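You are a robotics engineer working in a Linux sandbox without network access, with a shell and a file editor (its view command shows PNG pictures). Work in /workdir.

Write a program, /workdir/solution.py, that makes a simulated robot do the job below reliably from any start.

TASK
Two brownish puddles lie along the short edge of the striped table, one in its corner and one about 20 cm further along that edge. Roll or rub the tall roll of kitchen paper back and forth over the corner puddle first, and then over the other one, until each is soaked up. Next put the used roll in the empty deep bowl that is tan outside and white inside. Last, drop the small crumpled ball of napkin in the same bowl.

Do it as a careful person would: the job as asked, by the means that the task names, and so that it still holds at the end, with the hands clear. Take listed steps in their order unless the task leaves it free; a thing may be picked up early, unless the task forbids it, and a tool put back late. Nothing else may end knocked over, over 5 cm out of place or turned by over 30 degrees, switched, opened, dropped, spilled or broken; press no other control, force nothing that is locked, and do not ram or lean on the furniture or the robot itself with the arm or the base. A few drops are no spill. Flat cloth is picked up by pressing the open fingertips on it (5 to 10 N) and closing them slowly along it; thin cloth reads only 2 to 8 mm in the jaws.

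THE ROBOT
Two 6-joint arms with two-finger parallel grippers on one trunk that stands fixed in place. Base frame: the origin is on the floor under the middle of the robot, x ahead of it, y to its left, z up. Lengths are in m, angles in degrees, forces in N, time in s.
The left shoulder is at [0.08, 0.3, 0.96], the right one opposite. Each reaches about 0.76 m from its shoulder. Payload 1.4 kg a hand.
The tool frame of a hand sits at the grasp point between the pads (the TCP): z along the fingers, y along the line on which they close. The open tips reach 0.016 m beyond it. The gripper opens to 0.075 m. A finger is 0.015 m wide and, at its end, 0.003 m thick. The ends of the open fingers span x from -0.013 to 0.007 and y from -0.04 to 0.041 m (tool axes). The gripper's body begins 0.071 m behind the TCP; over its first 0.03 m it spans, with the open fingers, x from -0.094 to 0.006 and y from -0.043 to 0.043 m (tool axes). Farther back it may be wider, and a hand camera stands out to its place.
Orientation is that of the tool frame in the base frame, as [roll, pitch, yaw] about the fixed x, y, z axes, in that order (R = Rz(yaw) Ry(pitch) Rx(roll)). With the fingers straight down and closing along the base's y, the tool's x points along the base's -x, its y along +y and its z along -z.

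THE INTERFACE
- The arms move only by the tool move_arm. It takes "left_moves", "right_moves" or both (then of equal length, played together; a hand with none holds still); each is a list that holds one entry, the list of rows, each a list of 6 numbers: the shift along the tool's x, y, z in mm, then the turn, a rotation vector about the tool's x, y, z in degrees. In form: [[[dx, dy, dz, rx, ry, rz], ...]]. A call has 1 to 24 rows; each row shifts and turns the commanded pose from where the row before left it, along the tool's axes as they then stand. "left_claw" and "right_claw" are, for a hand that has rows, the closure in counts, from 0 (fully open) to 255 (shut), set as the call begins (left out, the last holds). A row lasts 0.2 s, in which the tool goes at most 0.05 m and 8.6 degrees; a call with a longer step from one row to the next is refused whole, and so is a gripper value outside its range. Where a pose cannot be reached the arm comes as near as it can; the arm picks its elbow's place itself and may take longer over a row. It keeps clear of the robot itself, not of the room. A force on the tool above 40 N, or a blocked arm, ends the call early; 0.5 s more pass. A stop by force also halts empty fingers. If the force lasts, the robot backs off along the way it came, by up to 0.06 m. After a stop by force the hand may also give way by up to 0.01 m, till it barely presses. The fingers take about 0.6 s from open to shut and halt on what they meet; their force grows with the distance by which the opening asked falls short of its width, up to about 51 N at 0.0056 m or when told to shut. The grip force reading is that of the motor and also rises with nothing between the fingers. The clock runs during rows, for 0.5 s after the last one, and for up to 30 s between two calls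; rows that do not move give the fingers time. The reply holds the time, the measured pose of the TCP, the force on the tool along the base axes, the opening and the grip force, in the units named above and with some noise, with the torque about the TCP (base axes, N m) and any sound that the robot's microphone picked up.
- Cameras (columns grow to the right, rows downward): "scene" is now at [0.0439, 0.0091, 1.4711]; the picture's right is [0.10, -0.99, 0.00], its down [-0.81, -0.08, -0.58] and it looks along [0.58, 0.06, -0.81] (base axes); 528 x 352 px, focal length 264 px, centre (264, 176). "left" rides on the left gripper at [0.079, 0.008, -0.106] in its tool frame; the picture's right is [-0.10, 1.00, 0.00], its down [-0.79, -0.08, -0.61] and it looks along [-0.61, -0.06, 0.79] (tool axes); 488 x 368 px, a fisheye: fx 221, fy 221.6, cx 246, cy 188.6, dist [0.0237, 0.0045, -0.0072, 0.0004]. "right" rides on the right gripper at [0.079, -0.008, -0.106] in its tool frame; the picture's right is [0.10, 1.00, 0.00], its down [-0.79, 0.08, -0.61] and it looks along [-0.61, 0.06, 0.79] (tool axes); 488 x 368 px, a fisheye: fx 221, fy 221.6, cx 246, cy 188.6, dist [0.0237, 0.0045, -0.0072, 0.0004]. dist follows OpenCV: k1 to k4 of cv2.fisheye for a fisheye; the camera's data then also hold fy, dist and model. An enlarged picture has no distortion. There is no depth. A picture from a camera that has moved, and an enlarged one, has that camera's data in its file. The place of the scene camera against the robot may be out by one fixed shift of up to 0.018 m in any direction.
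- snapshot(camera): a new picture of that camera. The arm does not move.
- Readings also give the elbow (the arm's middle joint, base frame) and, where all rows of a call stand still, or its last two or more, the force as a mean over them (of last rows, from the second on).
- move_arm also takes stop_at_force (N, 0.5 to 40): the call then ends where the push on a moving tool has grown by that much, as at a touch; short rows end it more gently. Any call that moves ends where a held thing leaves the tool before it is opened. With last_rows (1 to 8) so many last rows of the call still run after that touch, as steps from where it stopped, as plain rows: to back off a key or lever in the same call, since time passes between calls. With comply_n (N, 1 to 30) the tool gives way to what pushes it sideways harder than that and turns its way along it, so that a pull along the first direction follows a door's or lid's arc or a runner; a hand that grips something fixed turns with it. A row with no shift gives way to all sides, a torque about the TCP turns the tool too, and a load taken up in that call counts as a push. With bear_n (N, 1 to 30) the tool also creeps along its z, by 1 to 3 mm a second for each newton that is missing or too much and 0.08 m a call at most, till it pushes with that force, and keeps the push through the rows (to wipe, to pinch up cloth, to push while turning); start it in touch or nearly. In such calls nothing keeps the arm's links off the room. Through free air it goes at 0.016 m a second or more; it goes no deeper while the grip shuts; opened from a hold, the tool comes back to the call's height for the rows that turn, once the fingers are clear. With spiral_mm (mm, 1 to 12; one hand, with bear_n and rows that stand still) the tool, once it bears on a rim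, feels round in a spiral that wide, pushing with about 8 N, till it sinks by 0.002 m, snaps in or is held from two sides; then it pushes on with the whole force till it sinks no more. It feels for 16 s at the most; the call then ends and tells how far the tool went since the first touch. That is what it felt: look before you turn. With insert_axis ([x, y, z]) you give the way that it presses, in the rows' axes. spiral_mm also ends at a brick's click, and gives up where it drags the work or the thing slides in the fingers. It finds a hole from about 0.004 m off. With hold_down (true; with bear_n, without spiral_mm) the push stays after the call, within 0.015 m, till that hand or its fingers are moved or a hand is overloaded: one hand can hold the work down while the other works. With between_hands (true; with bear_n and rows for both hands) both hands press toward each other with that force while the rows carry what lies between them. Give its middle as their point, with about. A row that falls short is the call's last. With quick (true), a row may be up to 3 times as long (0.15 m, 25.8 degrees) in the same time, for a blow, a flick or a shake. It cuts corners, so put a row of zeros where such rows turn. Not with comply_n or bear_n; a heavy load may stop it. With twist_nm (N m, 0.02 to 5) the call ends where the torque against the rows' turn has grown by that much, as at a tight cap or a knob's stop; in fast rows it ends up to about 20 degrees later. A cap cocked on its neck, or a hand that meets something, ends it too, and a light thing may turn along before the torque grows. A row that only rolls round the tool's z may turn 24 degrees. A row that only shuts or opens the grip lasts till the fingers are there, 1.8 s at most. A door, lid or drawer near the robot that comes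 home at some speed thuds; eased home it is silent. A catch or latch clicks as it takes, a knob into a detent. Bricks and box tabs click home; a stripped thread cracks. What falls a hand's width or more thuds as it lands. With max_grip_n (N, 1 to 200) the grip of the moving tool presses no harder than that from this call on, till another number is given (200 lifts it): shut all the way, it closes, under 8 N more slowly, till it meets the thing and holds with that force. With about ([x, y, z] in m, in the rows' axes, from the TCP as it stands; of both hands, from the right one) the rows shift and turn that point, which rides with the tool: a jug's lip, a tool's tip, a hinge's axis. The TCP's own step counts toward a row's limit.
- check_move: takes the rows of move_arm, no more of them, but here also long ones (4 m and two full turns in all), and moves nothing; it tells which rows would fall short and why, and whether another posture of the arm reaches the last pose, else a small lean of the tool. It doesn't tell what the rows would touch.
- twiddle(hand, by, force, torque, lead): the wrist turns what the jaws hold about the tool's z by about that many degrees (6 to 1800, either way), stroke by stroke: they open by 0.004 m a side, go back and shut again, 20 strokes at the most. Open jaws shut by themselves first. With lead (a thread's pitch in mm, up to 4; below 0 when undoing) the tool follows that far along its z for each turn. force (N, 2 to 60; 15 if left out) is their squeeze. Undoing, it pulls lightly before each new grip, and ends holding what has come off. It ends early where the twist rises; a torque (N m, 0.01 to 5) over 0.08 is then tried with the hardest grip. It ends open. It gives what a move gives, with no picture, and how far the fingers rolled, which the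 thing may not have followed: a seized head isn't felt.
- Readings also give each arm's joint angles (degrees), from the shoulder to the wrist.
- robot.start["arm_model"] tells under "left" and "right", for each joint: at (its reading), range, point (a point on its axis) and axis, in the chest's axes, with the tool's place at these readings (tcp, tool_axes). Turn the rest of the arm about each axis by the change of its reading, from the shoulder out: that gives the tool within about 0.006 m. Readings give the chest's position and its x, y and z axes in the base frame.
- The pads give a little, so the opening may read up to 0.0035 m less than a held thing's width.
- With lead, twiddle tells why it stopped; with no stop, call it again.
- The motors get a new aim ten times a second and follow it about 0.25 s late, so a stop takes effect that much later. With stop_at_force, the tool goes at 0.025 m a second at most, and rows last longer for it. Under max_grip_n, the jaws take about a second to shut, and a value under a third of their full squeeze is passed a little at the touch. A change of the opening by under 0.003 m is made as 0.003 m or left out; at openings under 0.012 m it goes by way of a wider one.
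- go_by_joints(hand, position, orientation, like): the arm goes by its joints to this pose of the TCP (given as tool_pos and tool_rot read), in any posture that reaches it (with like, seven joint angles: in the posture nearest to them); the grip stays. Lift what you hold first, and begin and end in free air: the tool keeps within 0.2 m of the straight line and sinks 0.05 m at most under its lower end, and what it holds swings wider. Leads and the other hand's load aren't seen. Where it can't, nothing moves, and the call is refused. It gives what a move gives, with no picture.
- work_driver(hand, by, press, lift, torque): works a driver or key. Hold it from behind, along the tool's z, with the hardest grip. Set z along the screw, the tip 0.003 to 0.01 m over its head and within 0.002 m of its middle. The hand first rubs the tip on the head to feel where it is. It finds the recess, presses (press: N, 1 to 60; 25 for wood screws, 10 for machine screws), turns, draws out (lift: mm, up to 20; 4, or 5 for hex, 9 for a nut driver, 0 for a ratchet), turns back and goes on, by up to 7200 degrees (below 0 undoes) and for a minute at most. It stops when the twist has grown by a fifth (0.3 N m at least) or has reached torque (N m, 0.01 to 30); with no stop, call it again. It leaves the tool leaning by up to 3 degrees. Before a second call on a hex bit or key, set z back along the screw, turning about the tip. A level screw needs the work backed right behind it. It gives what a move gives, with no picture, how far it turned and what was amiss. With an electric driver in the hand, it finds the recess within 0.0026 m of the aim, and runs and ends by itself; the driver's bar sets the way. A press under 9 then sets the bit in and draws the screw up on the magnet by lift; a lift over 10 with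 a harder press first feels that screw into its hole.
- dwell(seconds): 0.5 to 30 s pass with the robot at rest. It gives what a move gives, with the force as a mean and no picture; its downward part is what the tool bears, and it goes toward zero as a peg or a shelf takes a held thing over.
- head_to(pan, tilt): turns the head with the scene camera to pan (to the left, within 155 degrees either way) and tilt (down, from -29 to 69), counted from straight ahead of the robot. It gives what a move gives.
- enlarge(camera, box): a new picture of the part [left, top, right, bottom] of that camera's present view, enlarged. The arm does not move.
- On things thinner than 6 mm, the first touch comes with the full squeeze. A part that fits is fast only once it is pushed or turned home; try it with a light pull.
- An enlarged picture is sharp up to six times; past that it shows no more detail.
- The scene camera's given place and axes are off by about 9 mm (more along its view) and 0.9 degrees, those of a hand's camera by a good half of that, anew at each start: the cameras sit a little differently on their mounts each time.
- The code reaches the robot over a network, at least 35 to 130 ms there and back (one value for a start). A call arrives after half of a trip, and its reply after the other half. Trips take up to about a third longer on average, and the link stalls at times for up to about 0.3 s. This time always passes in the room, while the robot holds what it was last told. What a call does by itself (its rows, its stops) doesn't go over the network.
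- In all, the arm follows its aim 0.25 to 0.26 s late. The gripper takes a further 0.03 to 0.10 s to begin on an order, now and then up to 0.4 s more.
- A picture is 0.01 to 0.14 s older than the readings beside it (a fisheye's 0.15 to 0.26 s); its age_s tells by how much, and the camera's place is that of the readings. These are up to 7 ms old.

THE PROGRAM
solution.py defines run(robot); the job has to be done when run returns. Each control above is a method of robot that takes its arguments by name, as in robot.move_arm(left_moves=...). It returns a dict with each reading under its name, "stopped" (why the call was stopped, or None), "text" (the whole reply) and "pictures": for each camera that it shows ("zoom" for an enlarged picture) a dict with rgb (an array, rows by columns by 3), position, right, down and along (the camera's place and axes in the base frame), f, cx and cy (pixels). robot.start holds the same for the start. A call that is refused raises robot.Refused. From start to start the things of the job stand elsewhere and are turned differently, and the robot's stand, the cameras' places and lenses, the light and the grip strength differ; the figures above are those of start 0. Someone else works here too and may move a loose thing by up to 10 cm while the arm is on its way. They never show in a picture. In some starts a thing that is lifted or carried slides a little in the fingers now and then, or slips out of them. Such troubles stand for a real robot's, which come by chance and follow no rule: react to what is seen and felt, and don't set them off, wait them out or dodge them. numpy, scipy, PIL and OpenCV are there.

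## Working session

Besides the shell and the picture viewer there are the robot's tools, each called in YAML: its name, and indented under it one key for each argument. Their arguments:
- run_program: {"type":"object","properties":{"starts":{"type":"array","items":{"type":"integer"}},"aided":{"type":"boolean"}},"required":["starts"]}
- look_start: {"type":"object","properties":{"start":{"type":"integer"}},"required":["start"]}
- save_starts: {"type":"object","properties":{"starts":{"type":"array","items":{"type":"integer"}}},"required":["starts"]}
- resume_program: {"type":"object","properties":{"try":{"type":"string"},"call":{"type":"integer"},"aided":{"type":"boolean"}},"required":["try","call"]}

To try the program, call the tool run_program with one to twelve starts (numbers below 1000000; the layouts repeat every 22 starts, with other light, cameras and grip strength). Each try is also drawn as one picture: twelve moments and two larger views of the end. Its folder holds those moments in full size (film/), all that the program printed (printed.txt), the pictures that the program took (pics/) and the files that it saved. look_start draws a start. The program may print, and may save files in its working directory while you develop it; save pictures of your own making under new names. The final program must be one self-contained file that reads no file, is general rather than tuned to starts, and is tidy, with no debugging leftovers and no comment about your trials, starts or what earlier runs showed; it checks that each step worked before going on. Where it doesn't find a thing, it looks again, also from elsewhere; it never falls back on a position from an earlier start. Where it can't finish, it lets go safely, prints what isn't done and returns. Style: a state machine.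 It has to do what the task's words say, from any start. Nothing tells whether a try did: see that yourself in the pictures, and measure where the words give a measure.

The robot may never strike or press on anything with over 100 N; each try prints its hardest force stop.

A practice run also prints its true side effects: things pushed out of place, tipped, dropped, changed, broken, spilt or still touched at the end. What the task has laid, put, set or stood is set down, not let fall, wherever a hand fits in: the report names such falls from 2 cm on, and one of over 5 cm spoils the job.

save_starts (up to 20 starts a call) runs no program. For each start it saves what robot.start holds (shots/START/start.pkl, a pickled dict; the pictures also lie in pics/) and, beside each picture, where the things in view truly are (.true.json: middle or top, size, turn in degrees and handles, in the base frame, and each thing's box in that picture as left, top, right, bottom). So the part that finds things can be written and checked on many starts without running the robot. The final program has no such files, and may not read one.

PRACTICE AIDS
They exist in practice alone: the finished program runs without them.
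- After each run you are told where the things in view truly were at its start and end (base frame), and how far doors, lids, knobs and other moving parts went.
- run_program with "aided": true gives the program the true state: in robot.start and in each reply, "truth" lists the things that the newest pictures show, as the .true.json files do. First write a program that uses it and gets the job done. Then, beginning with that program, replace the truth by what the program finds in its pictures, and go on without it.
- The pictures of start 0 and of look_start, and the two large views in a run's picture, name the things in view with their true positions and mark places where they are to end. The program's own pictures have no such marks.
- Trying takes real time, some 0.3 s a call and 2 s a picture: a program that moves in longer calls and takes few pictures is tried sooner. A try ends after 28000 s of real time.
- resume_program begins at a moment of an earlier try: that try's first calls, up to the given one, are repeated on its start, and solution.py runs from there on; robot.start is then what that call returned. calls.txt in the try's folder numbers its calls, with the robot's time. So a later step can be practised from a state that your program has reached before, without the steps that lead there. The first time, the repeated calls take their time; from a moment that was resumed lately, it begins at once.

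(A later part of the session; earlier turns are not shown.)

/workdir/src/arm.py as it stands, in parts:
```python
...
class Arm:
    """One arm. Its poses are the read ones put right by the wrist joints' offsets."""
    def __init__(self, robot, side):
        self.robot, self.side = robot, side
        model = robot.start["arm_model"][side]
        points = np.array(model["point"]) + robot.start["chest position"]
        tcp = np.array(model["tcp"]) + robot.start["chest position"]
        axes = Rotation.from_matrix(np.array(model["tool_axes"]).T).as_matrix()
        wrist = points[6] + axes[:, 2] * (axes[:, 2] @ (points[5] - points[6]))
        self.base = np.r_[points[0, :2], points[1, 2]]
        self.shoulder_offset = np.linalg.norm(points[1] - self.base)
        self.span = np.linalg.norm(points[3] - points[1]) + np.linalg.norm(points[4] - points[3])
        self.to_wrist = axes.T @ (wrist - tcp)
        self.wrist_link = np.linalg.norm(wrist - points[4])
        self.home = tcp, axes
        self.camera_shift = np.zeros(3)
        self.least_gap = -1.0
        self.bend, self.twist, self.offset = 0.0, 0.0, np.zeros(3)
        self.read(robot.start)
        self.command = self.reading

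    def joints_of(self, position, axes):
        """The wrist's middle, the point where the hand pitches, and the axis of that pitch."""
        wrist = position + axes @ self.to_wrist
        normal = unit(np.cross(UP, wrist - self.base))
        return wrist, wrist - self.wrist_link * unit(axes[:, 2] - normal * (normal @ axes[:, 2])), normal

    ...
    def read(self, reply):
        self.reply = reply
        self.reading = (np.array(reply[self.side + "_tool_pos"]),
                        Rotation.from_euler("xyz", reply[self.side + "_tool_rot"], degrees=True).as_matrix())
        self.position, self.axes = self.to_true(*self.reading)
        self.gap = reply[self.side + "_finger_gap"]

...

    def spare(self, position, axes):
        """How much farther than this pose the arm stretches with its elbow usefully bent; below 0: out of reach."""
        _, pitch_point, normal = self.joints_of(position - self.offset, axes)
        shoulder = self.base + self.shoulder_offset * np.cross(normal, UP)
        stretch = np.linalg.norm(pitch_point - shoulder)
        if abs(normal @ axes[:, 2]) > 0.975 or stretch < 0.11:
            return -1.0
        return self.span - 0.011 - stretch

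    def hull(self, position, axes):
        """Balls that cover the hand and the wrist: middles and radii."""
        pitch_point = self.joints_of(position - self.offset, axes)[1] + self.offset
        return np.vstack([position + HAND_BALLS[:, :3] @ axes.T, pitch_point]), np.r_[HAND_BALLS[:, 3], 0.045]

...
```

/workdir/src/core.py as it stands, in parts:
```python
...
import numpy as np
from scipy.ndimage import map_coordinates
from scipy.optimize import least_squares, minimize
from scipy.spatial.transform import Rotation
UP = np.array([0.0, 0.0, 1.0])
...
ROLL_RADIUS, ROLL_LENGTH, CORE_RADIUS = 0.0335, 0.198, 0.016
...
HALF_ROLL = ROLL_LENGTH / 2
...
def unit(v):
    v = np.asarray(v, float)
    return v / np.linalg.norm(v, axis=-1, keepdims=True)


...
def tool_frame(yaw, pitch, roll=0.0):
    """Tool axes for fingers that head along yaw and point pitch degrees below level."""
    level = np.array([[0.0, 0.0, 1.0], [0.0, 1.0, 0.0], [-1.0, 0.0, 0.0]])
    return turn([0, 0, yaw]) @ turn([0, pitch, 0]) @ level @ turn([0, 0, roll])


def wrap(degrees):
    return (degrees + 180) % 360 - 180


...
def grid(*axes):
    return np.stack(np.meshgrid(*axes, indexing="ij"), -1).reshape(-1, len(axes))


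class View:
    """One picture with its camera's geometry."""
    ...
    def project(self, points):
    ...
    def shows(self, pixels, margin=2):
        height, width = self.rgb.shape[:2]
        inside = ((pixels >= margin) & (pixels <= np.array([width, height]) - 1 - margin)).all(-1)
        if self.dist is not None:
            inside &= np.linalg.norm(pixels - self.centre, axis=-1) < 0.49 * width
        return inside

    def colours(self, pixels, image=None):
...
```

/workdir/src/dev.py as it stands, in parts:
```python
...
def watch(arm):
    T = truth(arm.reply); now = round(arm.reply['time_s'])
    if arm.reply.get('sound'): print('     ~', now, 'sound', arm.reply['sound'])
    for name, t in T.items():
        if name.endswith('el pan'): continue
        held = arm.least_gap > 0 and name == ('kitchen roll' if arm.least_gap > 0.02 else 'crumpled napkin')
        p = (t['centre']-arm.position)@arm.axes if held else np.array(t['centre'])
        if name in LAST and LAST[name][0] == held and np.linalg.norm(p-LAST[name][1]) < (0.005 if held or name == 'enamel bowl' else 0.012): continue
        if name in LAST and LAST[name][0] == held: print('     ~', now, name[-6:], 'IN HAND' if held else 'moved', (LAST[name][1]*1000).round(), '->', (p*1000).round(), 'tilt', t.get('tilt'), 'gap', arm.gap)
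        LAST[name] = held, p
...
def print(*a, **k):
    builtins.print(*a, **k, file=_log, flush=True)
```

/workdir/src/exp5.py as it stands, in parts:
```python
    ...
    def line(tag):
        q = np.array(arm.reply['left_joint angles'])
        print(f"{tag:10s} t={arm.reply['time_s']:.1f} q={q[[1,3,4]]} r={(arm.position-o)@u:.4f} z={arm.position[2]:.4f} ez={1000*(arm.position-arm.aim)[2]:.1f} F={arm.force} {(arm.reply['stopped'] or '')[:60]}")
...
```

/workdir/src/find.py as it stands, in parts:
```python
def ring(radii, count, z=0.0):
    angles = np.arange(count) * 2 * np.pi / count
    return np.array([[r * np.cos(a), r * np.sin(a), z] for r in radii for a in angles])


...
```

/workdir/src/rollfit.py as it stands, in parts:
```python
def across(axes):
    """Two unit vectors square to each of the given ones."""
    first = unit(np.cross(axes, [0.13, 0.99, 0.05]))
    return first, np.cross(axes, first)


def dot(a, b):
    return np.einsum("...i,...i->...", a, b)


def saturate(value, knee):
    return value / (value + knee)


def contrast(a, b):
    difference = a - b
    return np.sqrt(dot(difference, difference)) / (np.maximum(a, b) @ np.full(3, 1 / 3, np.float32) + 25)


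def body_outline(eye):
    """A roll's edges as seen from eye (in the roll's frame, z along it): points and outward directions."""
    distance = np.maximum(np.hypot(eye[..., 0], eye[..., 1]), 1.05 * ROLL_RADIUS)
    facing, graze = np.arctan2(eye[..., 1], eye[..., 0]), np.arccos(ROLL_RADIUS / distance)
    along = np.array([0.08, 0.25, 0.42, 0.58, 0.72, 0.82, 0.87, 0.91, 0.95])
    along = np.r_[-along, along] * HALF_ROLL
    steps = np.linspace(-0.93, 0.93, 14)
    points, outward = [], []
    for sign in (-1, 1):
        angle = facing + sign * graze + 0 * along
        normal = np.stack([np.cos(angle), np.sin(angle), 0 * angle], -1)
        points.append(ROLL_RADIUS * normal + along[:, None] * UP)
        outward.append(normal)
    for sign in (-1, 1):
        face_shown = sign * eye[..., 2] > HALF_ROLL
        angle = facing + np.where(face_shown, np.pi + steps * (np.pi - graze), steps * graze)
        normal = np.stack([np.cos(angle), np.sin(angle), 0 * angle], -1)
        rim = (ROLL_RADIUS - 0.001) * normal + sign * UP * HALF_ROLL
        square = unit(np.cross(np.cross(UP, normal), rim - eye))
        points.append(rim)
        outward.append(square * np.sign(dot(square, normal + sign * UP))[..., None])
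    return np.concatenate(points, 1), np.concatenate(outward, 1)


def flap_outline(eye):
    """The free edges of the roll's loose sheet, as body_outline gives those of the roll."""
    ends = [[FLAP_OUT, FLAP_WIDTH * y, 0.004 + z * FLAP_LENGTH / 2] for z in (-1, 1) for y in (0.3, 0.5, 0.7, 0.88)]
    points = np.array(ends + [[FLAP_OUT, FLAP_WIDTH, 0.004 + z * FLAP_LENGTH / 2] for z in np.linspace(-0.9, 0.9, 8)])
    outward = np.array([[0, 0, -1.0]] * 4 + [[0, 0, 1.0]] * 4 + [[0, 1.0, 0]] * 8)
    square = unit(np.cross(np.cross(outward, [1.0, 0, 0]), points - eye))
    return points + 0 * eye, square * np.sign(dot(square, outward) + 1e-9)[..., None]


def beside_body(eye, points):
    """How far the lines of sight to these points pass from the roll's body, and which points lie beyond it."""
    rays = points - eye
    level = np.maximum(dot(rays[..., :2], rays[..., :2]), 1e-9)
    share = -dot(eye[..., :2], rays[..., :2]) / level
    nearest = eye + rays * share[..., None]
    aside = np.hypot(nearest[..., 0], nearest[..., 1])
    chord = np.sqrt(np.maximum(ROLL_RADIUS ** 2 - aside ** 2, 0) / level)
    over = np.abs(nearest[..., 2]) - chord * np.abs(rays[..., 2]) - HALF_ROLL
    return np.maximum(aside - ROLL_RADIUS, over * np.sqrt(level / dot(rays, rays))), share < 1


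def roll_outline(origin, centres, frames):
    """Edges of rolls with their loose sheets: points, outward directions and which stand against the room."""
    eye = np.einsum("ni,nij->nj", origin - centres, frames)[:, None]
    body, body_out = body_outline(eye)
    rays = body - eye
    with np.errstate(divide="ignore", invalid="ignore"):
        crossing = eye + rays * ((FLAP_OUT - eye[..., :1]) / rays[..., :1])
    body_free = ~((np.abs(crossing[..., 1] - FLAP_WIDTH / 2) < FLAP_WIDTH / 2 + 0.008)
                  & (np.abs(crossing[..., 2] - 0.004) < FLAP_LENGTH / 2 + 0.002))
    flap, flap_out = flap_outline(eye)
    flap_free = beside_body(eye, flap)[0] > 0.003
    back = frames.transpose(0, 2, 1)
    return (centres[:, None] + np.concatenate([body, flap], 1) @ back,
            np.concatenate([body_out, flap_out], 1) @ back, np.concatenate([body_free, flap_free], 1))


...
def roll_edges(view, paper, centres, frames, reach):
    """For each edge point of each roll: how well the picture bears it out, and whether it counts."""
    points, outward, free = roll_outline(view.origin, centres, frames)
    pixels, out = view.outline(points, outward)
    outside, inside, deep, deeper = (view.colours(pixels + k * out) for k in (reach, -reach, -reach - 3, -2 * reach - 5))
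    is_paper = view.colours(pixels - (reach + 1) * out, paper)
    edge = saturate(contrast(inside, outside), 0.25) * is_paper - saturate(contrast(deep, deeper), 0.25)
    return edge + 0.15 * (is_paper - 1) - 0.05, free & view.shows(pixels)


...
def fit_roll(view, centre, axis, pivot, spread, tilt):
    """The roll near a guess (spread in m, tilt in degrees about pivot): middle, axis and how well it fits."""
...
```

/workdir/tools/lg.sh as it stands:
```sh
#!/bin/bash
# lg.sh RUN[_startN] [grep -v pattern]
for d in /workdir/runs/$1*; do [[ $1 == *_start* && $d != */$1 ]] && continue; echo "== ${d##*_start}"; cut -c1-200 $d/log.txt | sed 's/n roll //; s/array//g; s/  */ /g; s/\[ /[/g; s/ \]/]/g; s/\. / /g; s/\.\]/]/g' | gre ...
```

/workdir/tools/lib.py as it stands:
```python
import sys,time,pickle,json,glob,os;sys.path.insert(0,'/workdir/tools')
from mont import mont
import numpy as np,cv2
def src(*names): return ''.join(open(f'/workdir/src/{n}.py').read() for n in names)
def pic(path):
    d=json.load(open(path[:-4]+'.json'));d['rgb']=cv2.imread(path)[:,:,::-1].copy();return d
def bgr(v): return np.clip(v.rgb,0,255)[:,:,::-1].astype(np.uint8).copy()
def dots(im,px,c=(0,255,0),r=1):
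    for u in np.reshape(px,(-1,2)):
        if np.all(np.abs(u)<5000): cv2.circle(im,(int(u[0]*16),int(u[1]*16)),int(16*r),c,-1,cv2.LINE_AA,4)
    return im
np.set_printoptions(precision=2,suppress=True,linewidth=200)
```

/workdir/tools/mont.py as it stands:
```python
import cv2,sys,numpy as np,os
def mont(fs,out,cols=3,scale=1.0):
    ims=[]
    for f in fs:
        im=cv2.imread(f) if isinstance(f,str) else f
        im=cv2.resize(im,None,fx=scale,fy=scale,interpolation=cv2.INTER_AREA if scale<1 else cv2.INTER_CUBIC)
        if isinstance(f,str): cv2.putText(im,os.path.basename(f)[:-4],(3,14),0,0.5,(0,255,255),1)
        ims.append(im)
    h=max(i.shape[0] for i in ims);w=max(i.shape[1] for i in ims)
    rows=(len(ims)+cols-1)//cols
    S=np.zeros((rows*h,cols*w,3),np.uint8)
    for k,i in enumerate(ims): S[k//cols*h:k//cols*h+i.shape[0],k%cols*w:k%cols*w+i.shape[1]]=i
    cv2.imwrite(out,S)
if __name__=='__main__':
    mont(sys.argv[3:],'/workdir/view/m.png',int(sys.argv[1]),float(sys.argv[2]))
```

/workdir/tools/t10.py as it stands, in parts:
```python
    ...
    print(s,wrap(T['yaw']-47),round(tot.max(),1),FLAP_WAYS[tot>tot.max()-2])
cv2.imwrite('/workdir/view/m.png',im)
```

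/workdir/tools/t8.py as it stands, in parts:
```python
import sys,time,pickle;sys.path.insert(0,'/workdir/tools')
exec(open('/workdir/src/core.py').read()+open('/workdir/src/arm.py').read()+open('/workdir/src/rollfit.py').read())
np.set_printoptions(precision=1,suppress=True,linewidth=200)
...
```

```bash
cd /workdir && ls runs/019_start10/*.pkl | xargs -n1 basename | tr '\n' ' '; cat > tools/vk.py <<'E'
# vk.py COLS SCALE files(.pkl) -> view/m.png with true napkin circled
import sys;sys.path.insert(0,'/workdir/tools')
from lib import *
exec(src('core','arm','rollfit','find','napkin'))
def load(f):
    d,T,more,st=pickle.load(open(f,'rb'))
    v=View.__new__(View);v.__dict__.update(d);v.rgb=v.rgb.astype(np.float32);v.smooth=cv2.GaussianBlur(v.rgb,(0,0),0.8)
    return v,T,more,st
if __name__=='__main__':
    ims=[]
    for f in sys.argv[3:]:
        v,T,more,st=load(f);im=bgr(v)
        if 'crumpled napkin' in T:
            c=np.array(T['crumpled napkin']['centre']);face=np.array(across(unit(c-v.origin)))
            dots(im,v.project(c+ring([0.04],16)[:,:2]@face),(255,0,255),1)
        cv2.putText(im,f.split('start')[-1][:-4],(3,14),0,0.5,(0,255,255),1);ims.append(im)
    mont(ims,'/workdir/view/m.png',int(sys.argv[1]),float(sys.argv[2]))
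E
ls runs/019_start14/*.pkl | xargs -n1 basename | tr '\n' ' '
```

```text
v001_survey.pkl v002_nap.pkl v003_napz.pkl v004_survey.pkl v005_nap.pkl v006_napz.pkl v007_nap.pkl v008_napz.pkl v009_wet.pkl v010_wet.pkl v011_bowl.pkl v012_nap.pkl v013_napz.pkl v014_nap.pkl v015_napz.pkl v016_nap.pkl v017_nap.pkl v018_nap.pkl v019_napz.pkl v020_nap.pkl v021_bowl.pkl v022_bowl.pkl v023_stowed.pkl v024_bowl.pkl v025_nap.pkl v026_napz.pkl v027_nap.pkl v028_napz.pkl v029_nap.pkl v030_napz.pkl v001_survey.pkl v002_nap.pkl v003_napz.pkl v004_nap.pkl v005_napz.pkl v006_survey.pkl v007_nap.pkl v008_napz.pkl v009_wet.pkl v010_wet.pkl v011_bowl.pkl v012_nap.pkl v013_napz.pkl v014_bowl.pkl v015_nap.pkl v016_napz.pkl v017_bowl.pkl v018_nap.pkl v019_napz.pkl v020_bowl.pkl v021_bowl.pkl v022_stowed.pkl v023_bowl.pkl v024_nap.pkl v025_napz.pkl v026_nap.pkl v027_napz.pkl v028_bowl.pkl v029_before.pkl v030_after.pkl 
```

```bash
cd /workdir && R=runs/019_start10; python3 tools/vk.py 3 1 $R/v004* $R/v008* $R/v013* $R/v016* $R/v017* $R/v018* $R/v019* $R/v029* runs/019_start14/v006*
```

```text
(no output)
```

View /workdir/view/m.png

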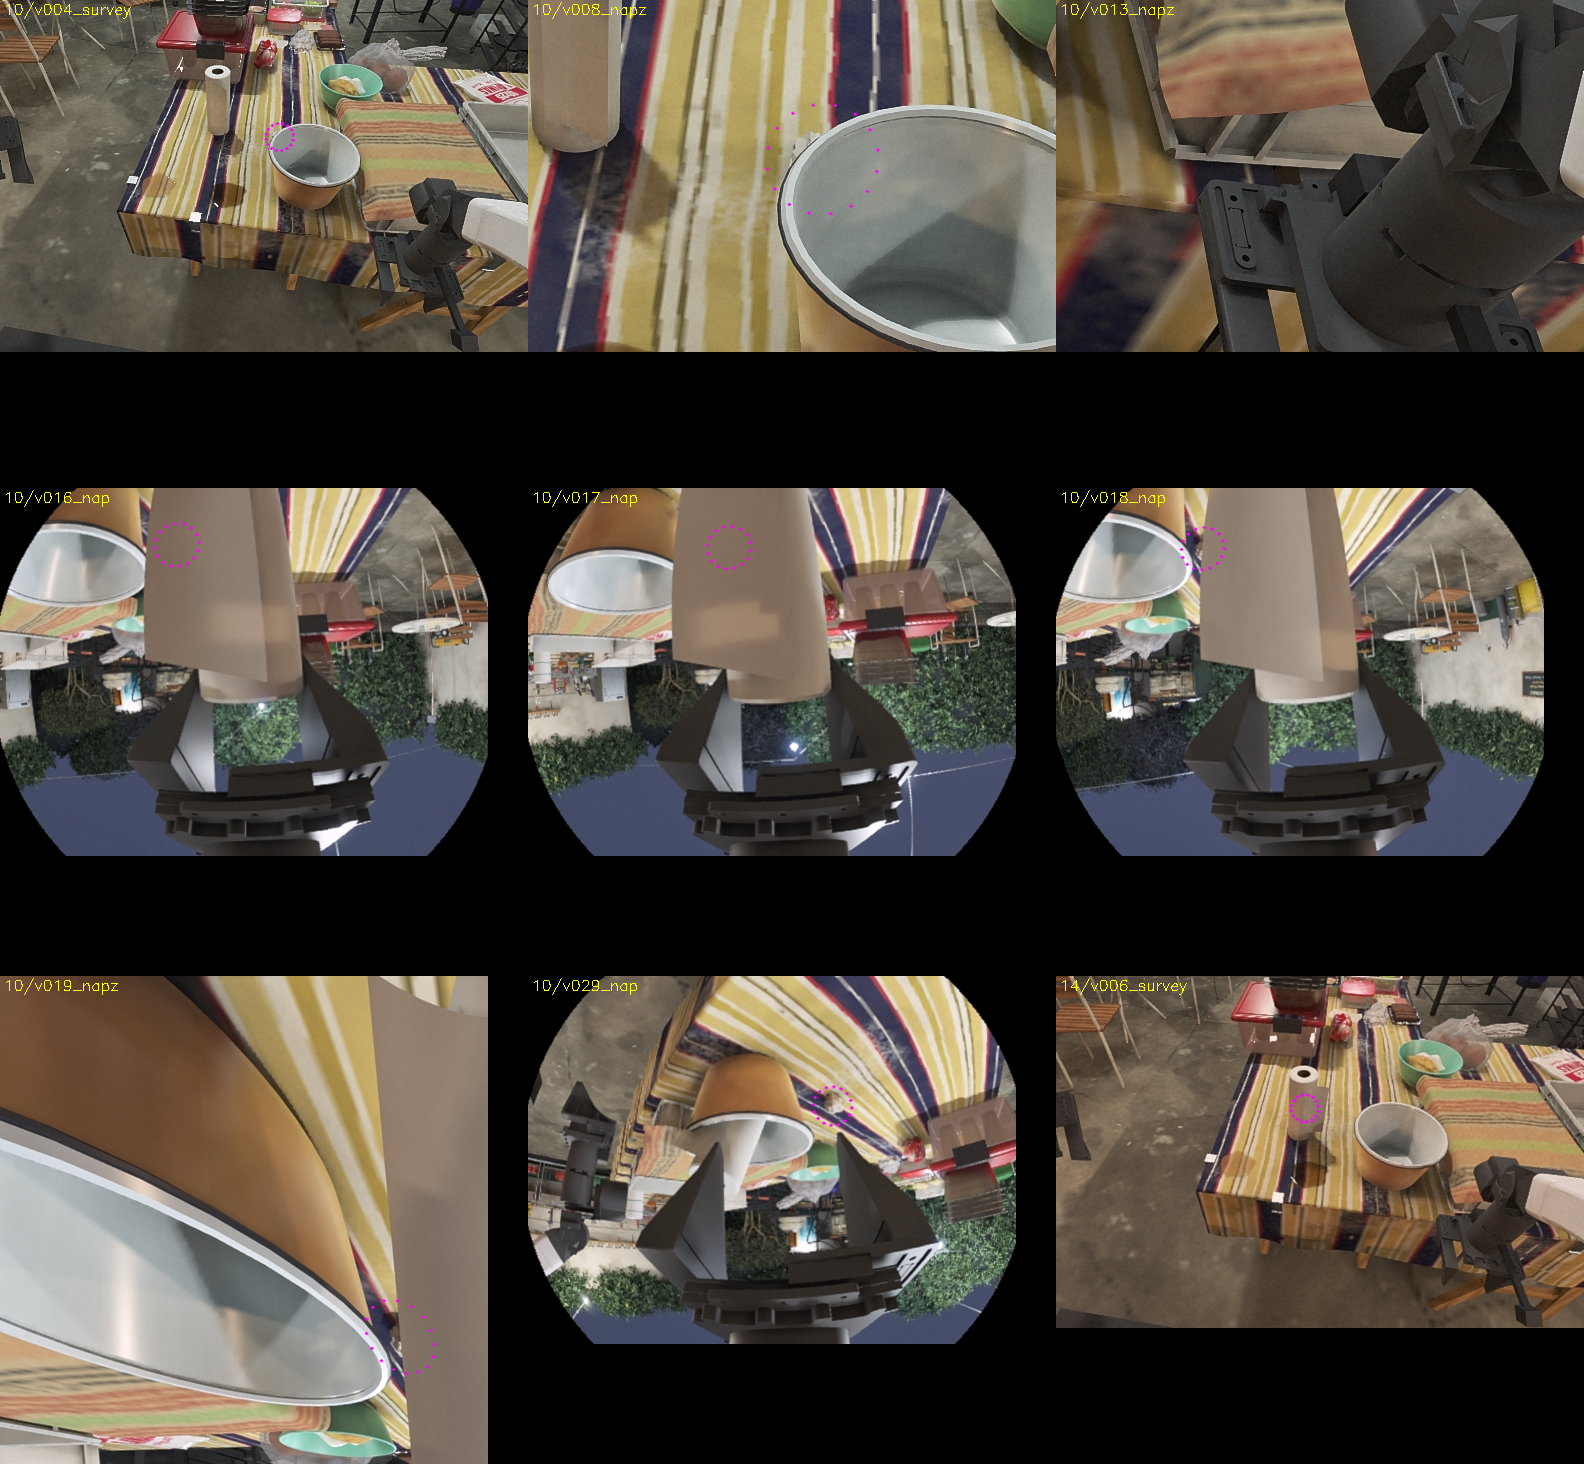

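```bash
cd /workdir && tools/lg.sh 019_start17 'napkin' | sed -n 14,50p; tools/lg.sh 019_start21 | tail -32 | head -18; python3 - <<'E'
import pickle
d=pickle.load(open('/workdir/shots/0/start.pkl','rb'))
print(d['arm_model']['left']['range'], d['arm_model']['left'].keys()); print(d.keys())
E
ls runs/019_start17/pics | head -60 | tr '\n' ' '
```

```text
TAKE_ROLL 18
 plan -27 12.0 0.002
 near [0.713 -0.01 1.048] [-0.129 -0.162] 0.5
 near [0.716 -0.011 1.05] [-0.315 -0.581] 0.5
 sunk [0 -1.2 -1.9]
 true [0.709, -0.011, 0.949] tilt 0 in hand [87.8 -2.1 14]
 hold [84.2 0.2 19.8] 0.0524
REGRIP 44
 ~ 45 IN HAND [88 -3 16] -> [77 -4 17] tilt 1 gap 0.0524
 ~ 47 IN HAND [77 -4 17] -> [84 -3 15] tilt 1 gap 0.0524
TAKE_ROLL 57
 plan -27 36.0 0.002
 near [0.575 0.058 1.049] [-1.026 1.39] 0.17
SURVEY 64
 bowl [0.541 -0.233 0.85] 0.95 err [1 -3] roll [0.565 0.05 0.949] 1.5
 see roll [0.576 0.052 0.945] 0.45
TAKE_ROLL 67
 plan -27 36.0 0.002
 near [0.576 0.054 1.048] [-0.255 0.425] 0.17
SURVEY 78
 bowl [0.541 -0.233 0.85] 0.95 err [1 -3] roll [0.565 0.05 0.949] 1.5
 see roll [0.575 0.052 0.946] 0.45
TAKE_ROLL 81
 plan -28 36.0 0.002
 near [0.576 0.054 1.049] [0.381 0.68] 0.11
SURVEY 93
 bowl [0.541 -0.233 0.85] 0.95 err [1 -3] roll [0.565 0.05 0.949] 1.5
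 see roll [0.574 0.051 0.947] 0.45
TAKE_ROLL 96
 plan -28 36.0 0.002
 near [0.577 0.051 1.049] [-0.352 -0.361] 0.08
SURVEY 108
 bowl [0.541 -0.233 0.85] 0.95 err [1 -3] roll [0.565 0.05 0.949] 1.5
 see roll [0.577 0.052 0.945] 0.45
TAKE_ROLL 111
 plan -27 36.0 0.002
 near [0.582 0.053 1.048] [0.702 0.304] 0.26
 see bowl [0.584 -0.173 0.85] 0.87 err [-6 7]
 napkin? [0.591 0.018 0.87] 0.82 err [-1 4]
 napkin! [0.591 0.02 0.87] 0.91 err [-1 6]
STOW_ROLL 149
 see bowl [0.584 -0.176 0.85] 0.94 err [-6 4]
 in bowl True 0.005
 true [0.562, -0.179, 0.957] tilt 25 in hand [75.5 -4.2 45.6]
 ~ 167 moved [554 -178 957] -> [560 -191 951] tilt 39 gap 0.075
 see bowl [0.588 -0.173 0.85] 0.93 err [-2 7]
 roll in bowl [0.567 -0.173 0.951] [-0.669 0 0.743] 1.98 err [7 18]
TAKE_NAPKIN 173
 see bowl [0.587 -0.173 0.85] 0.9 err [-3 7]
 napkin? [0.591 0.018 0.87] 0.81 err [-1 4]
 napkin! [0.59 0.02 0.87] 0.9 err [-2 6]
 pinch 0.017 [0.59 0.02 0.876] 46.00000000000001
 napkin? [0.593 0.015 0.87] 0.85 err [1 1]
 napkin! [0.593 0.014 0.87] 0.93 err [1 -0]
 true napkin [0.592, 0.014, 0.87] tilt 0 in hand [7.5 -0 -2.3]
[[-148.0, 173.0], [-88.0, 118.0], [0.0, 0.0], [2.0, 175.0], [-88.0, 88.0], [2.0, 178.0], [-118.0, 118.0]] dict_keys(['at', 'range', 'point', 'axis', 'slides', 'tcp', 'tool_axes'])
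dict_keys(['stopped', 'text', 'time_s', 'left_tool_pos', 'left_tool_rot', 'left_ft_force', 'left_ft_torque', 'left_finger_gap', 'left_finger_force', 'left_joint angles', 'left_elbow', 'right_tool_pos', 'right_tool_rot', 'right_ft_force', 'right_ft_torque', 'right_finger_gap', 'right_finger_force', 'right_joint angles', 'right_elbow', 'chest position', 'chest axes', 'head pan, tilt', 'pictures', 'arm_model'])
000_left.json 000_left.png 000_right.json 000_right.png 000_scene.json 000_scene.png 003_scene.json 003_scene.png 005_zoom.json 005_zoom.png 006_zoom.json 006_zoom.png 007_zoom.json 007_zoom.png 011_left.json 011_left.png 014_left.json 014_left.png 017_zoom.json 017_zoom.png 019_zoom.json 019_zoom.png 020_zoom.json 020_zoom.png 021_zoom.json 021_zoom.png 027_left.json 027_left.png 034_left.json 034_left.png 066_left.json 066_left.png 071_zoom.json 071_zoom.png 072_zoom.json 072_zoom.png 073_zoom.json 073_zoom.png 078_left.json 078_left.png 083_zoom.json 083_zoom.png 084_zoom.json 084_zoom.png 085_zoom.json 085_zoom.png 091_left.json 091_left.png 096_zoom.json 096_zoom.png 097_zoom.json 097_zoom.png 098_zoom.json 098_zoom.png 104_left.json 104_left.png 109_zoom.json 109_zoom.png 110_zoom.json 110_zoom.png 
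```

```bash
cd /workdir && P=runs/019_start17/pics; python3 tools/mont.py 3 1 $P/027_left.png $P/034_left.png $P/066_left.png $P/078_left.png $P/104_left.png $(ls $P/1[12]*_left.png | sed -n 2p); cat runs/019_start21/calls.txt | sed -n 158,172p
```

```text
158 192.3 s move_arm
159 194.1 s move_arm
160 196.3 s move_arm
161 201.0 s move_arm
162 201.1 s enlarge
163 201.2 s enlarge
164 201.6 s enlarge
165 206.2 s move_arm
166 206.9 s move_arm
167 207.0 s snapshot
168 207.4 s enlarge
169 209.0 s move_arm
170 209.7 s move_arm
171 210.5 s move_arm
172 211.8 s move_arm
```

View /workdir/view/m.png

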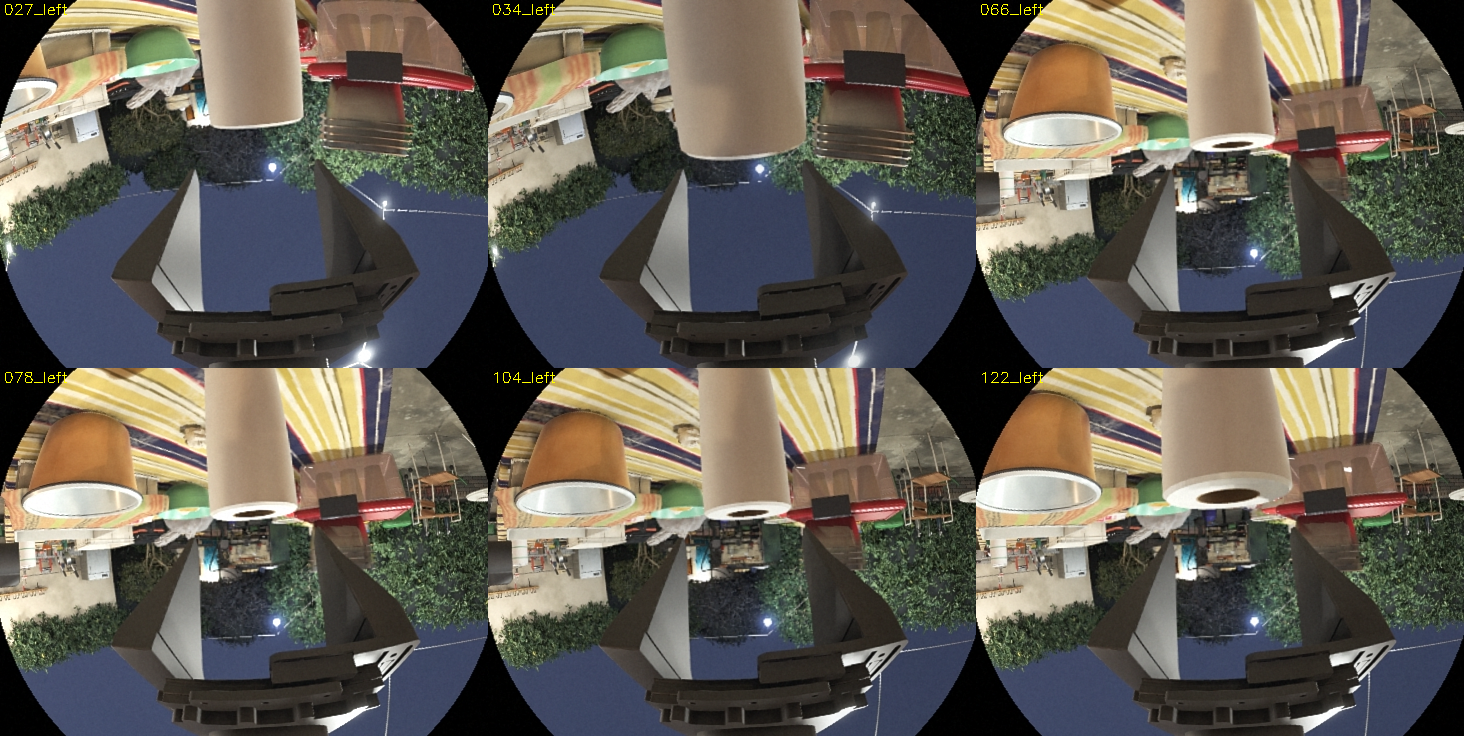

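```bash
cd /workdir && cat > /tmp/c.py <<'E'
import sys;sys.path.insert(0,'/workdir/tools')
from vk import *
ims=[]
for f in ['019_start10/v004_survey','019_start17/v004_survey']:
    v,T,more,st=load(f'/workdir/runs/{f}.pkl');b=np.array(T['enamel bowl']['centre']);c=b+[-0.047,0.387,0]
    xs=c[0]+np.arange(500,-160,-1)/1000;ys=c[1]+np.arange(120,-600,-1)/1000
    P=grid(xs,ys,[0.85]).reshape(len(xs),len(ys),3)
    im=np.clip(v.colours(v.project(P),v.rgb),0,255)[:,:,::-1].astype(np.uint8).copy()
    for k in range(-1,6): cv2.line(im,(0,500-100*k),(720,500-100*k),(0,255,0),1);cv2.putText(im,str(k/10),(2,498-100*k),0,0.5,(0,255,255),1)
    for k in range(-1,7): cv2.line(im,(120+100*k,0),(120+100*k,660),(0,255,0),1);cv2.putText(im,str(-k/10),(122+100*k,650),0,0.5,(0,255,255),1)
    ims.append(im)
mont(ims,'/workdir/view/m.png',2,1)
E
python3 /tmp/c.py
```

```text
(no output)
```

View /workdir/view/m.png

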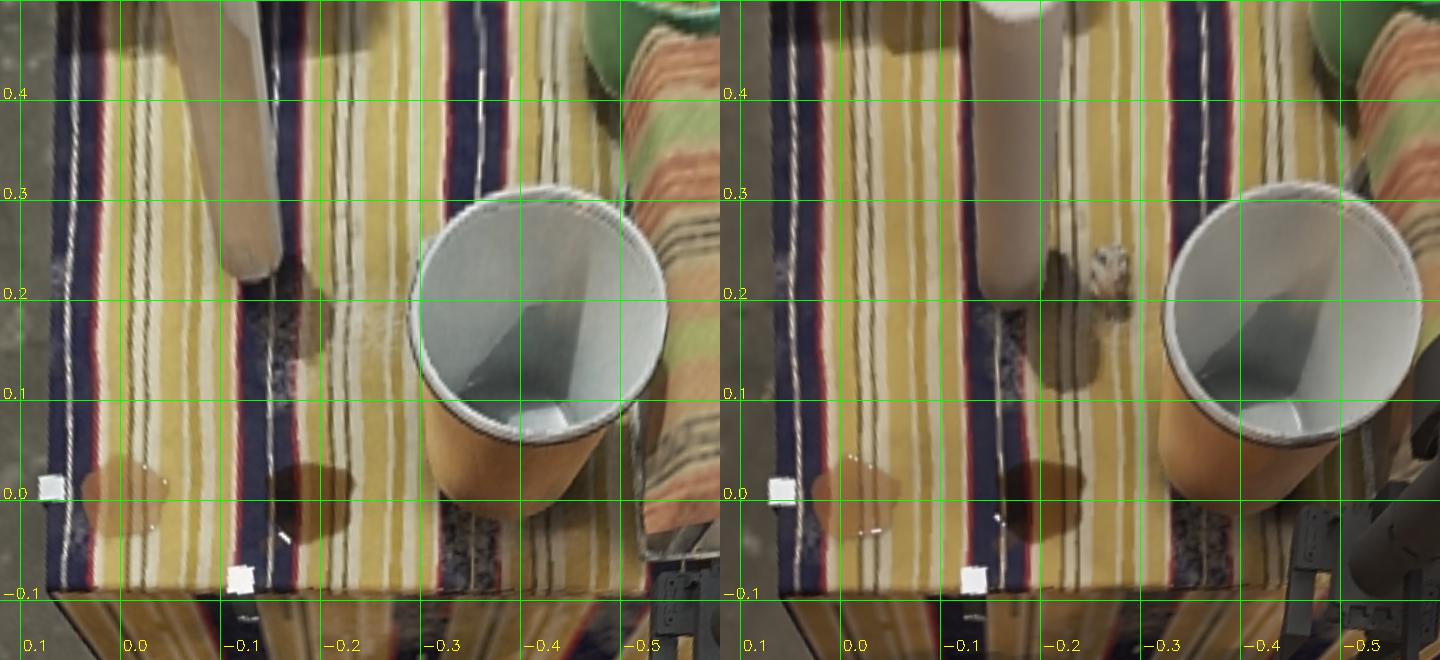

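```bash
cd /workdir && python3 - <<'E'
s=open('src/arm.py').read()
s=s.replace("""        self.span = np.linalg.norm(points[3] - points[1]) + np.linalg.norm(points[4] - points[3])
""","""        self.links = np.linalg.norm(points[3] - points[1]), np.linalg.norm(points[4] - points[3])
        self.pitch_limit, self.roll_limit = model["range"][4][1], model["range"][6][1]
""")
old=s[s.index("    def spare(self"):s.index("    def hull(self")]
new='''    def margins(self, position, axes):
        """How much farther the arm stretches from this pose, and how many degrees its wrist has left."""
        _, pitch_point, normal = self.joints_of(position - self.offset, axes)
        outward, (upper, lower) = np.array([normal[1], -normal[0], 0.0]), self.links
        way = pitch_point - self.base - self.shoulder_offset * outward
        stretch = np.linalg.norm(way)
        inner = np.arccos(np.clip((stretch ** 2 + lower ** 2 - upper ** 2) / (2 * stretch * lower), -1, 1))
        forearm = np.arctan2(way @ outward, way[2]) + inner
        pitch = wrap(np.degrees(np.arctan2(axes[:, 2] @ outward, axes[2, 2]) - forearm))
        sway = np.degrees(np.arcsin(np.clip(normal @ axes[:, 2], -1, 1)))
        roll = np.degrees(np.arctan2(normal @ axes[:, 0], normal @ axes[:, 1]))
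        return (upper + lower - 0.011 - stretch,
                min(self.pitch_limit - 4 - abs(pitch), 77 - abs(sway), self.roll_limit - 4 - abs(roll),
                    500 * (stretch - 0.11)))

    def spare(self, position, axes):
        """How far this pose lies inside the arm's reach, with the elbow usefully bent; below 0: outside."""
        stretch, degrees = self.margins(position, axes)
        return min(stretch, 0.003 * degrees)

'''
s=s.replace(old,new)
open('src/arm.py','w').write(s)

s=open('src/core.py').read()
s=s.replace("from scipy.ndimage import map_coordinates\n","").replace("least_squares, minimize","least_squares")
open('src/core.py','w').write(s)

s=open('src/rollfit.py').read()
s=s.replace('''    """A roll's edges as seen from eye (in the roll's frame, z along it): points and outward directions."""''',
'''    """A roll's edges as seen from eye (in the roll's frame, z along it).

    Returns points, outward directions, and where plain paper lies for some way inside the edge."""''')
s=s.replace('''    points, outward = [], []
    for sign in (-1, 1):
        angle = facing + sign * graze + 0 * along''','''    points, outward, plain = [], [], []
    for sign in (-1, 1):
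        angle = facing + sign * graze + 0 * along''')
s=s.replace('''        outward.append(normal)
''','''        outward.append(normal)
        plain.append(np.ones(angle.shape, bool))
''')
s=s.replace('''        outward.append(square * np.sign(dot(square, normal + sign * UP))[..., None])
    return np.concatenate(points, 1), np.concatenate(outward, 1)
''','''        outward.append(square * np.sign(dot(square, normal + sign * UP))[..., None])
        plain.append(np.broadcast_to(~face_shown, angle.shape))
    return np.concatenate(points, 1), np.concatenate(outward, 1), np.concatenate(plain, 1)


def core_outline(eye):
    """The edge of the core's opening on the end nearer to eye: points, directions into it, and whether it shows."""
    angle = np.arctan2(eye[..., 1], eye[..., 0]) + np.arange(10) * np.pi / 5
    normal = np.stack([np.cos(angle), np.sin(angle), 0 * angle], -1)
    rim = CORE_RADIUS * normal + np.sign(eye[..., 2:]) * UP * HALF_ROLL
    square = unit(np.cross(np.cross(UP, normal), rim - eye))
    slant = (np.abs(eye[..., 2]) - HALF_ROLL) / np.linalg.norm(rim - eye, axis=-1)
    return rim, -square * np.sign(dot(square, normal))[..., None], slant > 0.15
''')
s=s.replace('''    """Edges of rolls with their loose sheets: points, outward directions and which stand against the room."""''',
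'''    """Edges of rolls with their loose sheets: points, outward directions, which show, which border plain paper."""''')
s=s.replace("body, body_out = body_outline(eye)","body, body_out, plain = body_outline(eye)")
s=s.replace('''    back = frames.transpose(0, 2, 1)
    return (centres[:, None] + np.concatenate([body, flap], 1) @ back,
            np.concatenate([body_out, flap_out], 1) @ back, np.concatenate([body_free, flap_free], 1))''',
'''    core, core_out, core_free = core_outline(eye)
    back = frames.transpose(0, 2, 1)
    return (centres[:, None] + np.concatenate([body, flap, core], 1) @ back,
            np.concatenate([body_out, flap_out, core_out], 1) @ back,
            np.concatenate([body_free, flap_free, core_free], 1),
            np.concatenate([plain, np.ones_like(flap_free), np.zeros_like(core_free)], 1))''')
s=s.replace("points, outward, free = roll_outline(","points, outward, free, plain = roll_outline(")
s=s.replace("* is_paper - saturate(contrast(deep, deeper), 0.25)","* is_paper - np.where(plain, saturate(contrast(deep, deeper), 0.25), 0.1)")
s=s.replace('''def beside_body(eye, points):
    """How far the lines of sight to these points pass from the roll's body, and which points lie beyond it."""''','''def beside_body(eye, points):
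    """How far the lines of sight to these points pass from the roll's body."""''')
s=s.replace("np.sqrt(level / dot(rays, rays))), share < 1","np.sqrt(level / dot(rays, rays)))").replace("beside_body(eye, flap)[0]","beside_body(eye, flap)")
open('src/rollfit.py','w').write(s)
E
cat tools/p4.py; cat > /tmp/t.py <<'E'
import sys;sys.path.insert(0,'/workdir/tools')
from vk import *
class R: pass
for s in (0,5):
    r=R();r.start=pickle.load(open(f'/workdir/shots/{s}/start.pkl','rb'));a=Arm(r,'left');print(a.links,a.margins(a.position,a.axes),r.start['left_joint angles'])
for p,ax in (([0.27,0.3,1.19],tool_frame(0,55)),([0.33,0.42,1.08],tool_frame(25,50)),([0.5,0.3,0.9],tool_frame(0,90,100)),([0.5,0.3,0.9],tool_frame(-60,40))):
    print(a.margins(np.array(p),ax))
ims=[]
for f,c in (('066',[0.575,0.054]),('078',[0.576,0.054]),('091',[0.576,0.054]),('104',[0.576,0.054]),('122',[0.576,0.054]),('034',[0.713,-0.01])):
    d=pic(f'/workdir/runs/019_start17/pics/{f}_left.png');v=View(d)
    # crude: read poses, wide search
    t=time.time();c,ax,q=fit_roll(v,np.r_[c,0.949],UP,v.origin,0.012,5);print(f,c,ax,round(q,2),round(time.time()-t,2))
    P,o,fr,pl=roll_outline(v.origin,*fit_roll.last);ims.append(dots(bgr(v),v.project(P[fr])))
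mont(ims,'/workdir/view/m.png',3,1)
E
python3 /tmp/t.py
```

```text
from lib import *
exec(src('core','rollfit','find'))
for s in range(11):
    d=pickle.load(open(f'runs/006_start{s}/data.pkl','rb')); T=d['truth']
    v=View(d['wide']); b=np.array(T['enamel bowl']['centre']); r=np.array(T['kitchen roll']['centre'])
    t=time.time()
    R,qr=find_standing_roll(v,(0.38,-0.25),(0.92,0.42))
    z=View(d['roll']); c,ax,q=fit_roll(z,R,UP,R,0.015,0.7)
    shift=r-c; v.origin=v.origin+shift
    B,qb=find_bowl(v,(0.36,-0.4),(0.8,0.15))
    P,qp=find_puddles(v,(0.28,-0.25),(0.8,0.42),[bowl_solid(B),roll_solid(r,UP)])
    print(s,'roll',((R-r)*1000).round(),round(qr,2),'fit',round(q,2),'shift',(shift*1000).round(),'bowl',((B-b)[:2]*1000).round(),round(qb,2),'pud',((P[0]-b)[:2]*1000).round(),((P[1]-b)[:2]*1000).round(),round(qp,2),round(time.time()-t,1))
(np.float64(0.26394849876443693), np.float64(0.2522623039615709)) (np.float64(0.1065211003941578), np.float64(8.531835197774058)) [0.2, 26.3, 0.0, 92.6, 61.7, 90.4, -0.2]
(np.float64(0.26400380679073543), np.float64(0.25224777501496426)) (np.float64(0.09254797533800846), np.float64(-17.934275828442765)) [0.2, 5.0, 0.0, 87.6, 88.2, 90.3, -0.3]
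(np.float64(0.04463625782756597), np.float64(-22.44491475514087))
(np.float64(0.13862804734807732), np.float64(15.01610960130364))
(np.float64(0.05312345299094717), np.float64(0.07861364441379237))
(np.float64(0.12003872944226407), np.float64(30.097375482529934))
066 [0.6  0.04 0.98] [-0.13 -0.01  0.99] 0.25 0.69
078 [0.6  0.04 0.98] [-0.14 -0.01  0.99] 0.29 0.63
091 [0.58 0.05 0.98] [-0.13 -0.    0.99] 0.29 0.51
104 [0.59 0.05 0.98] [-0.12 -0.03  0.99] 0.24 0.5
122 [0.58 0.06 0.98] [-0.13  0.    0.99] 0.45 0.54
034 [ 0.7  -0.    0.98] [ 0.01 -0.04  1.  ] 0.39 0.51
```

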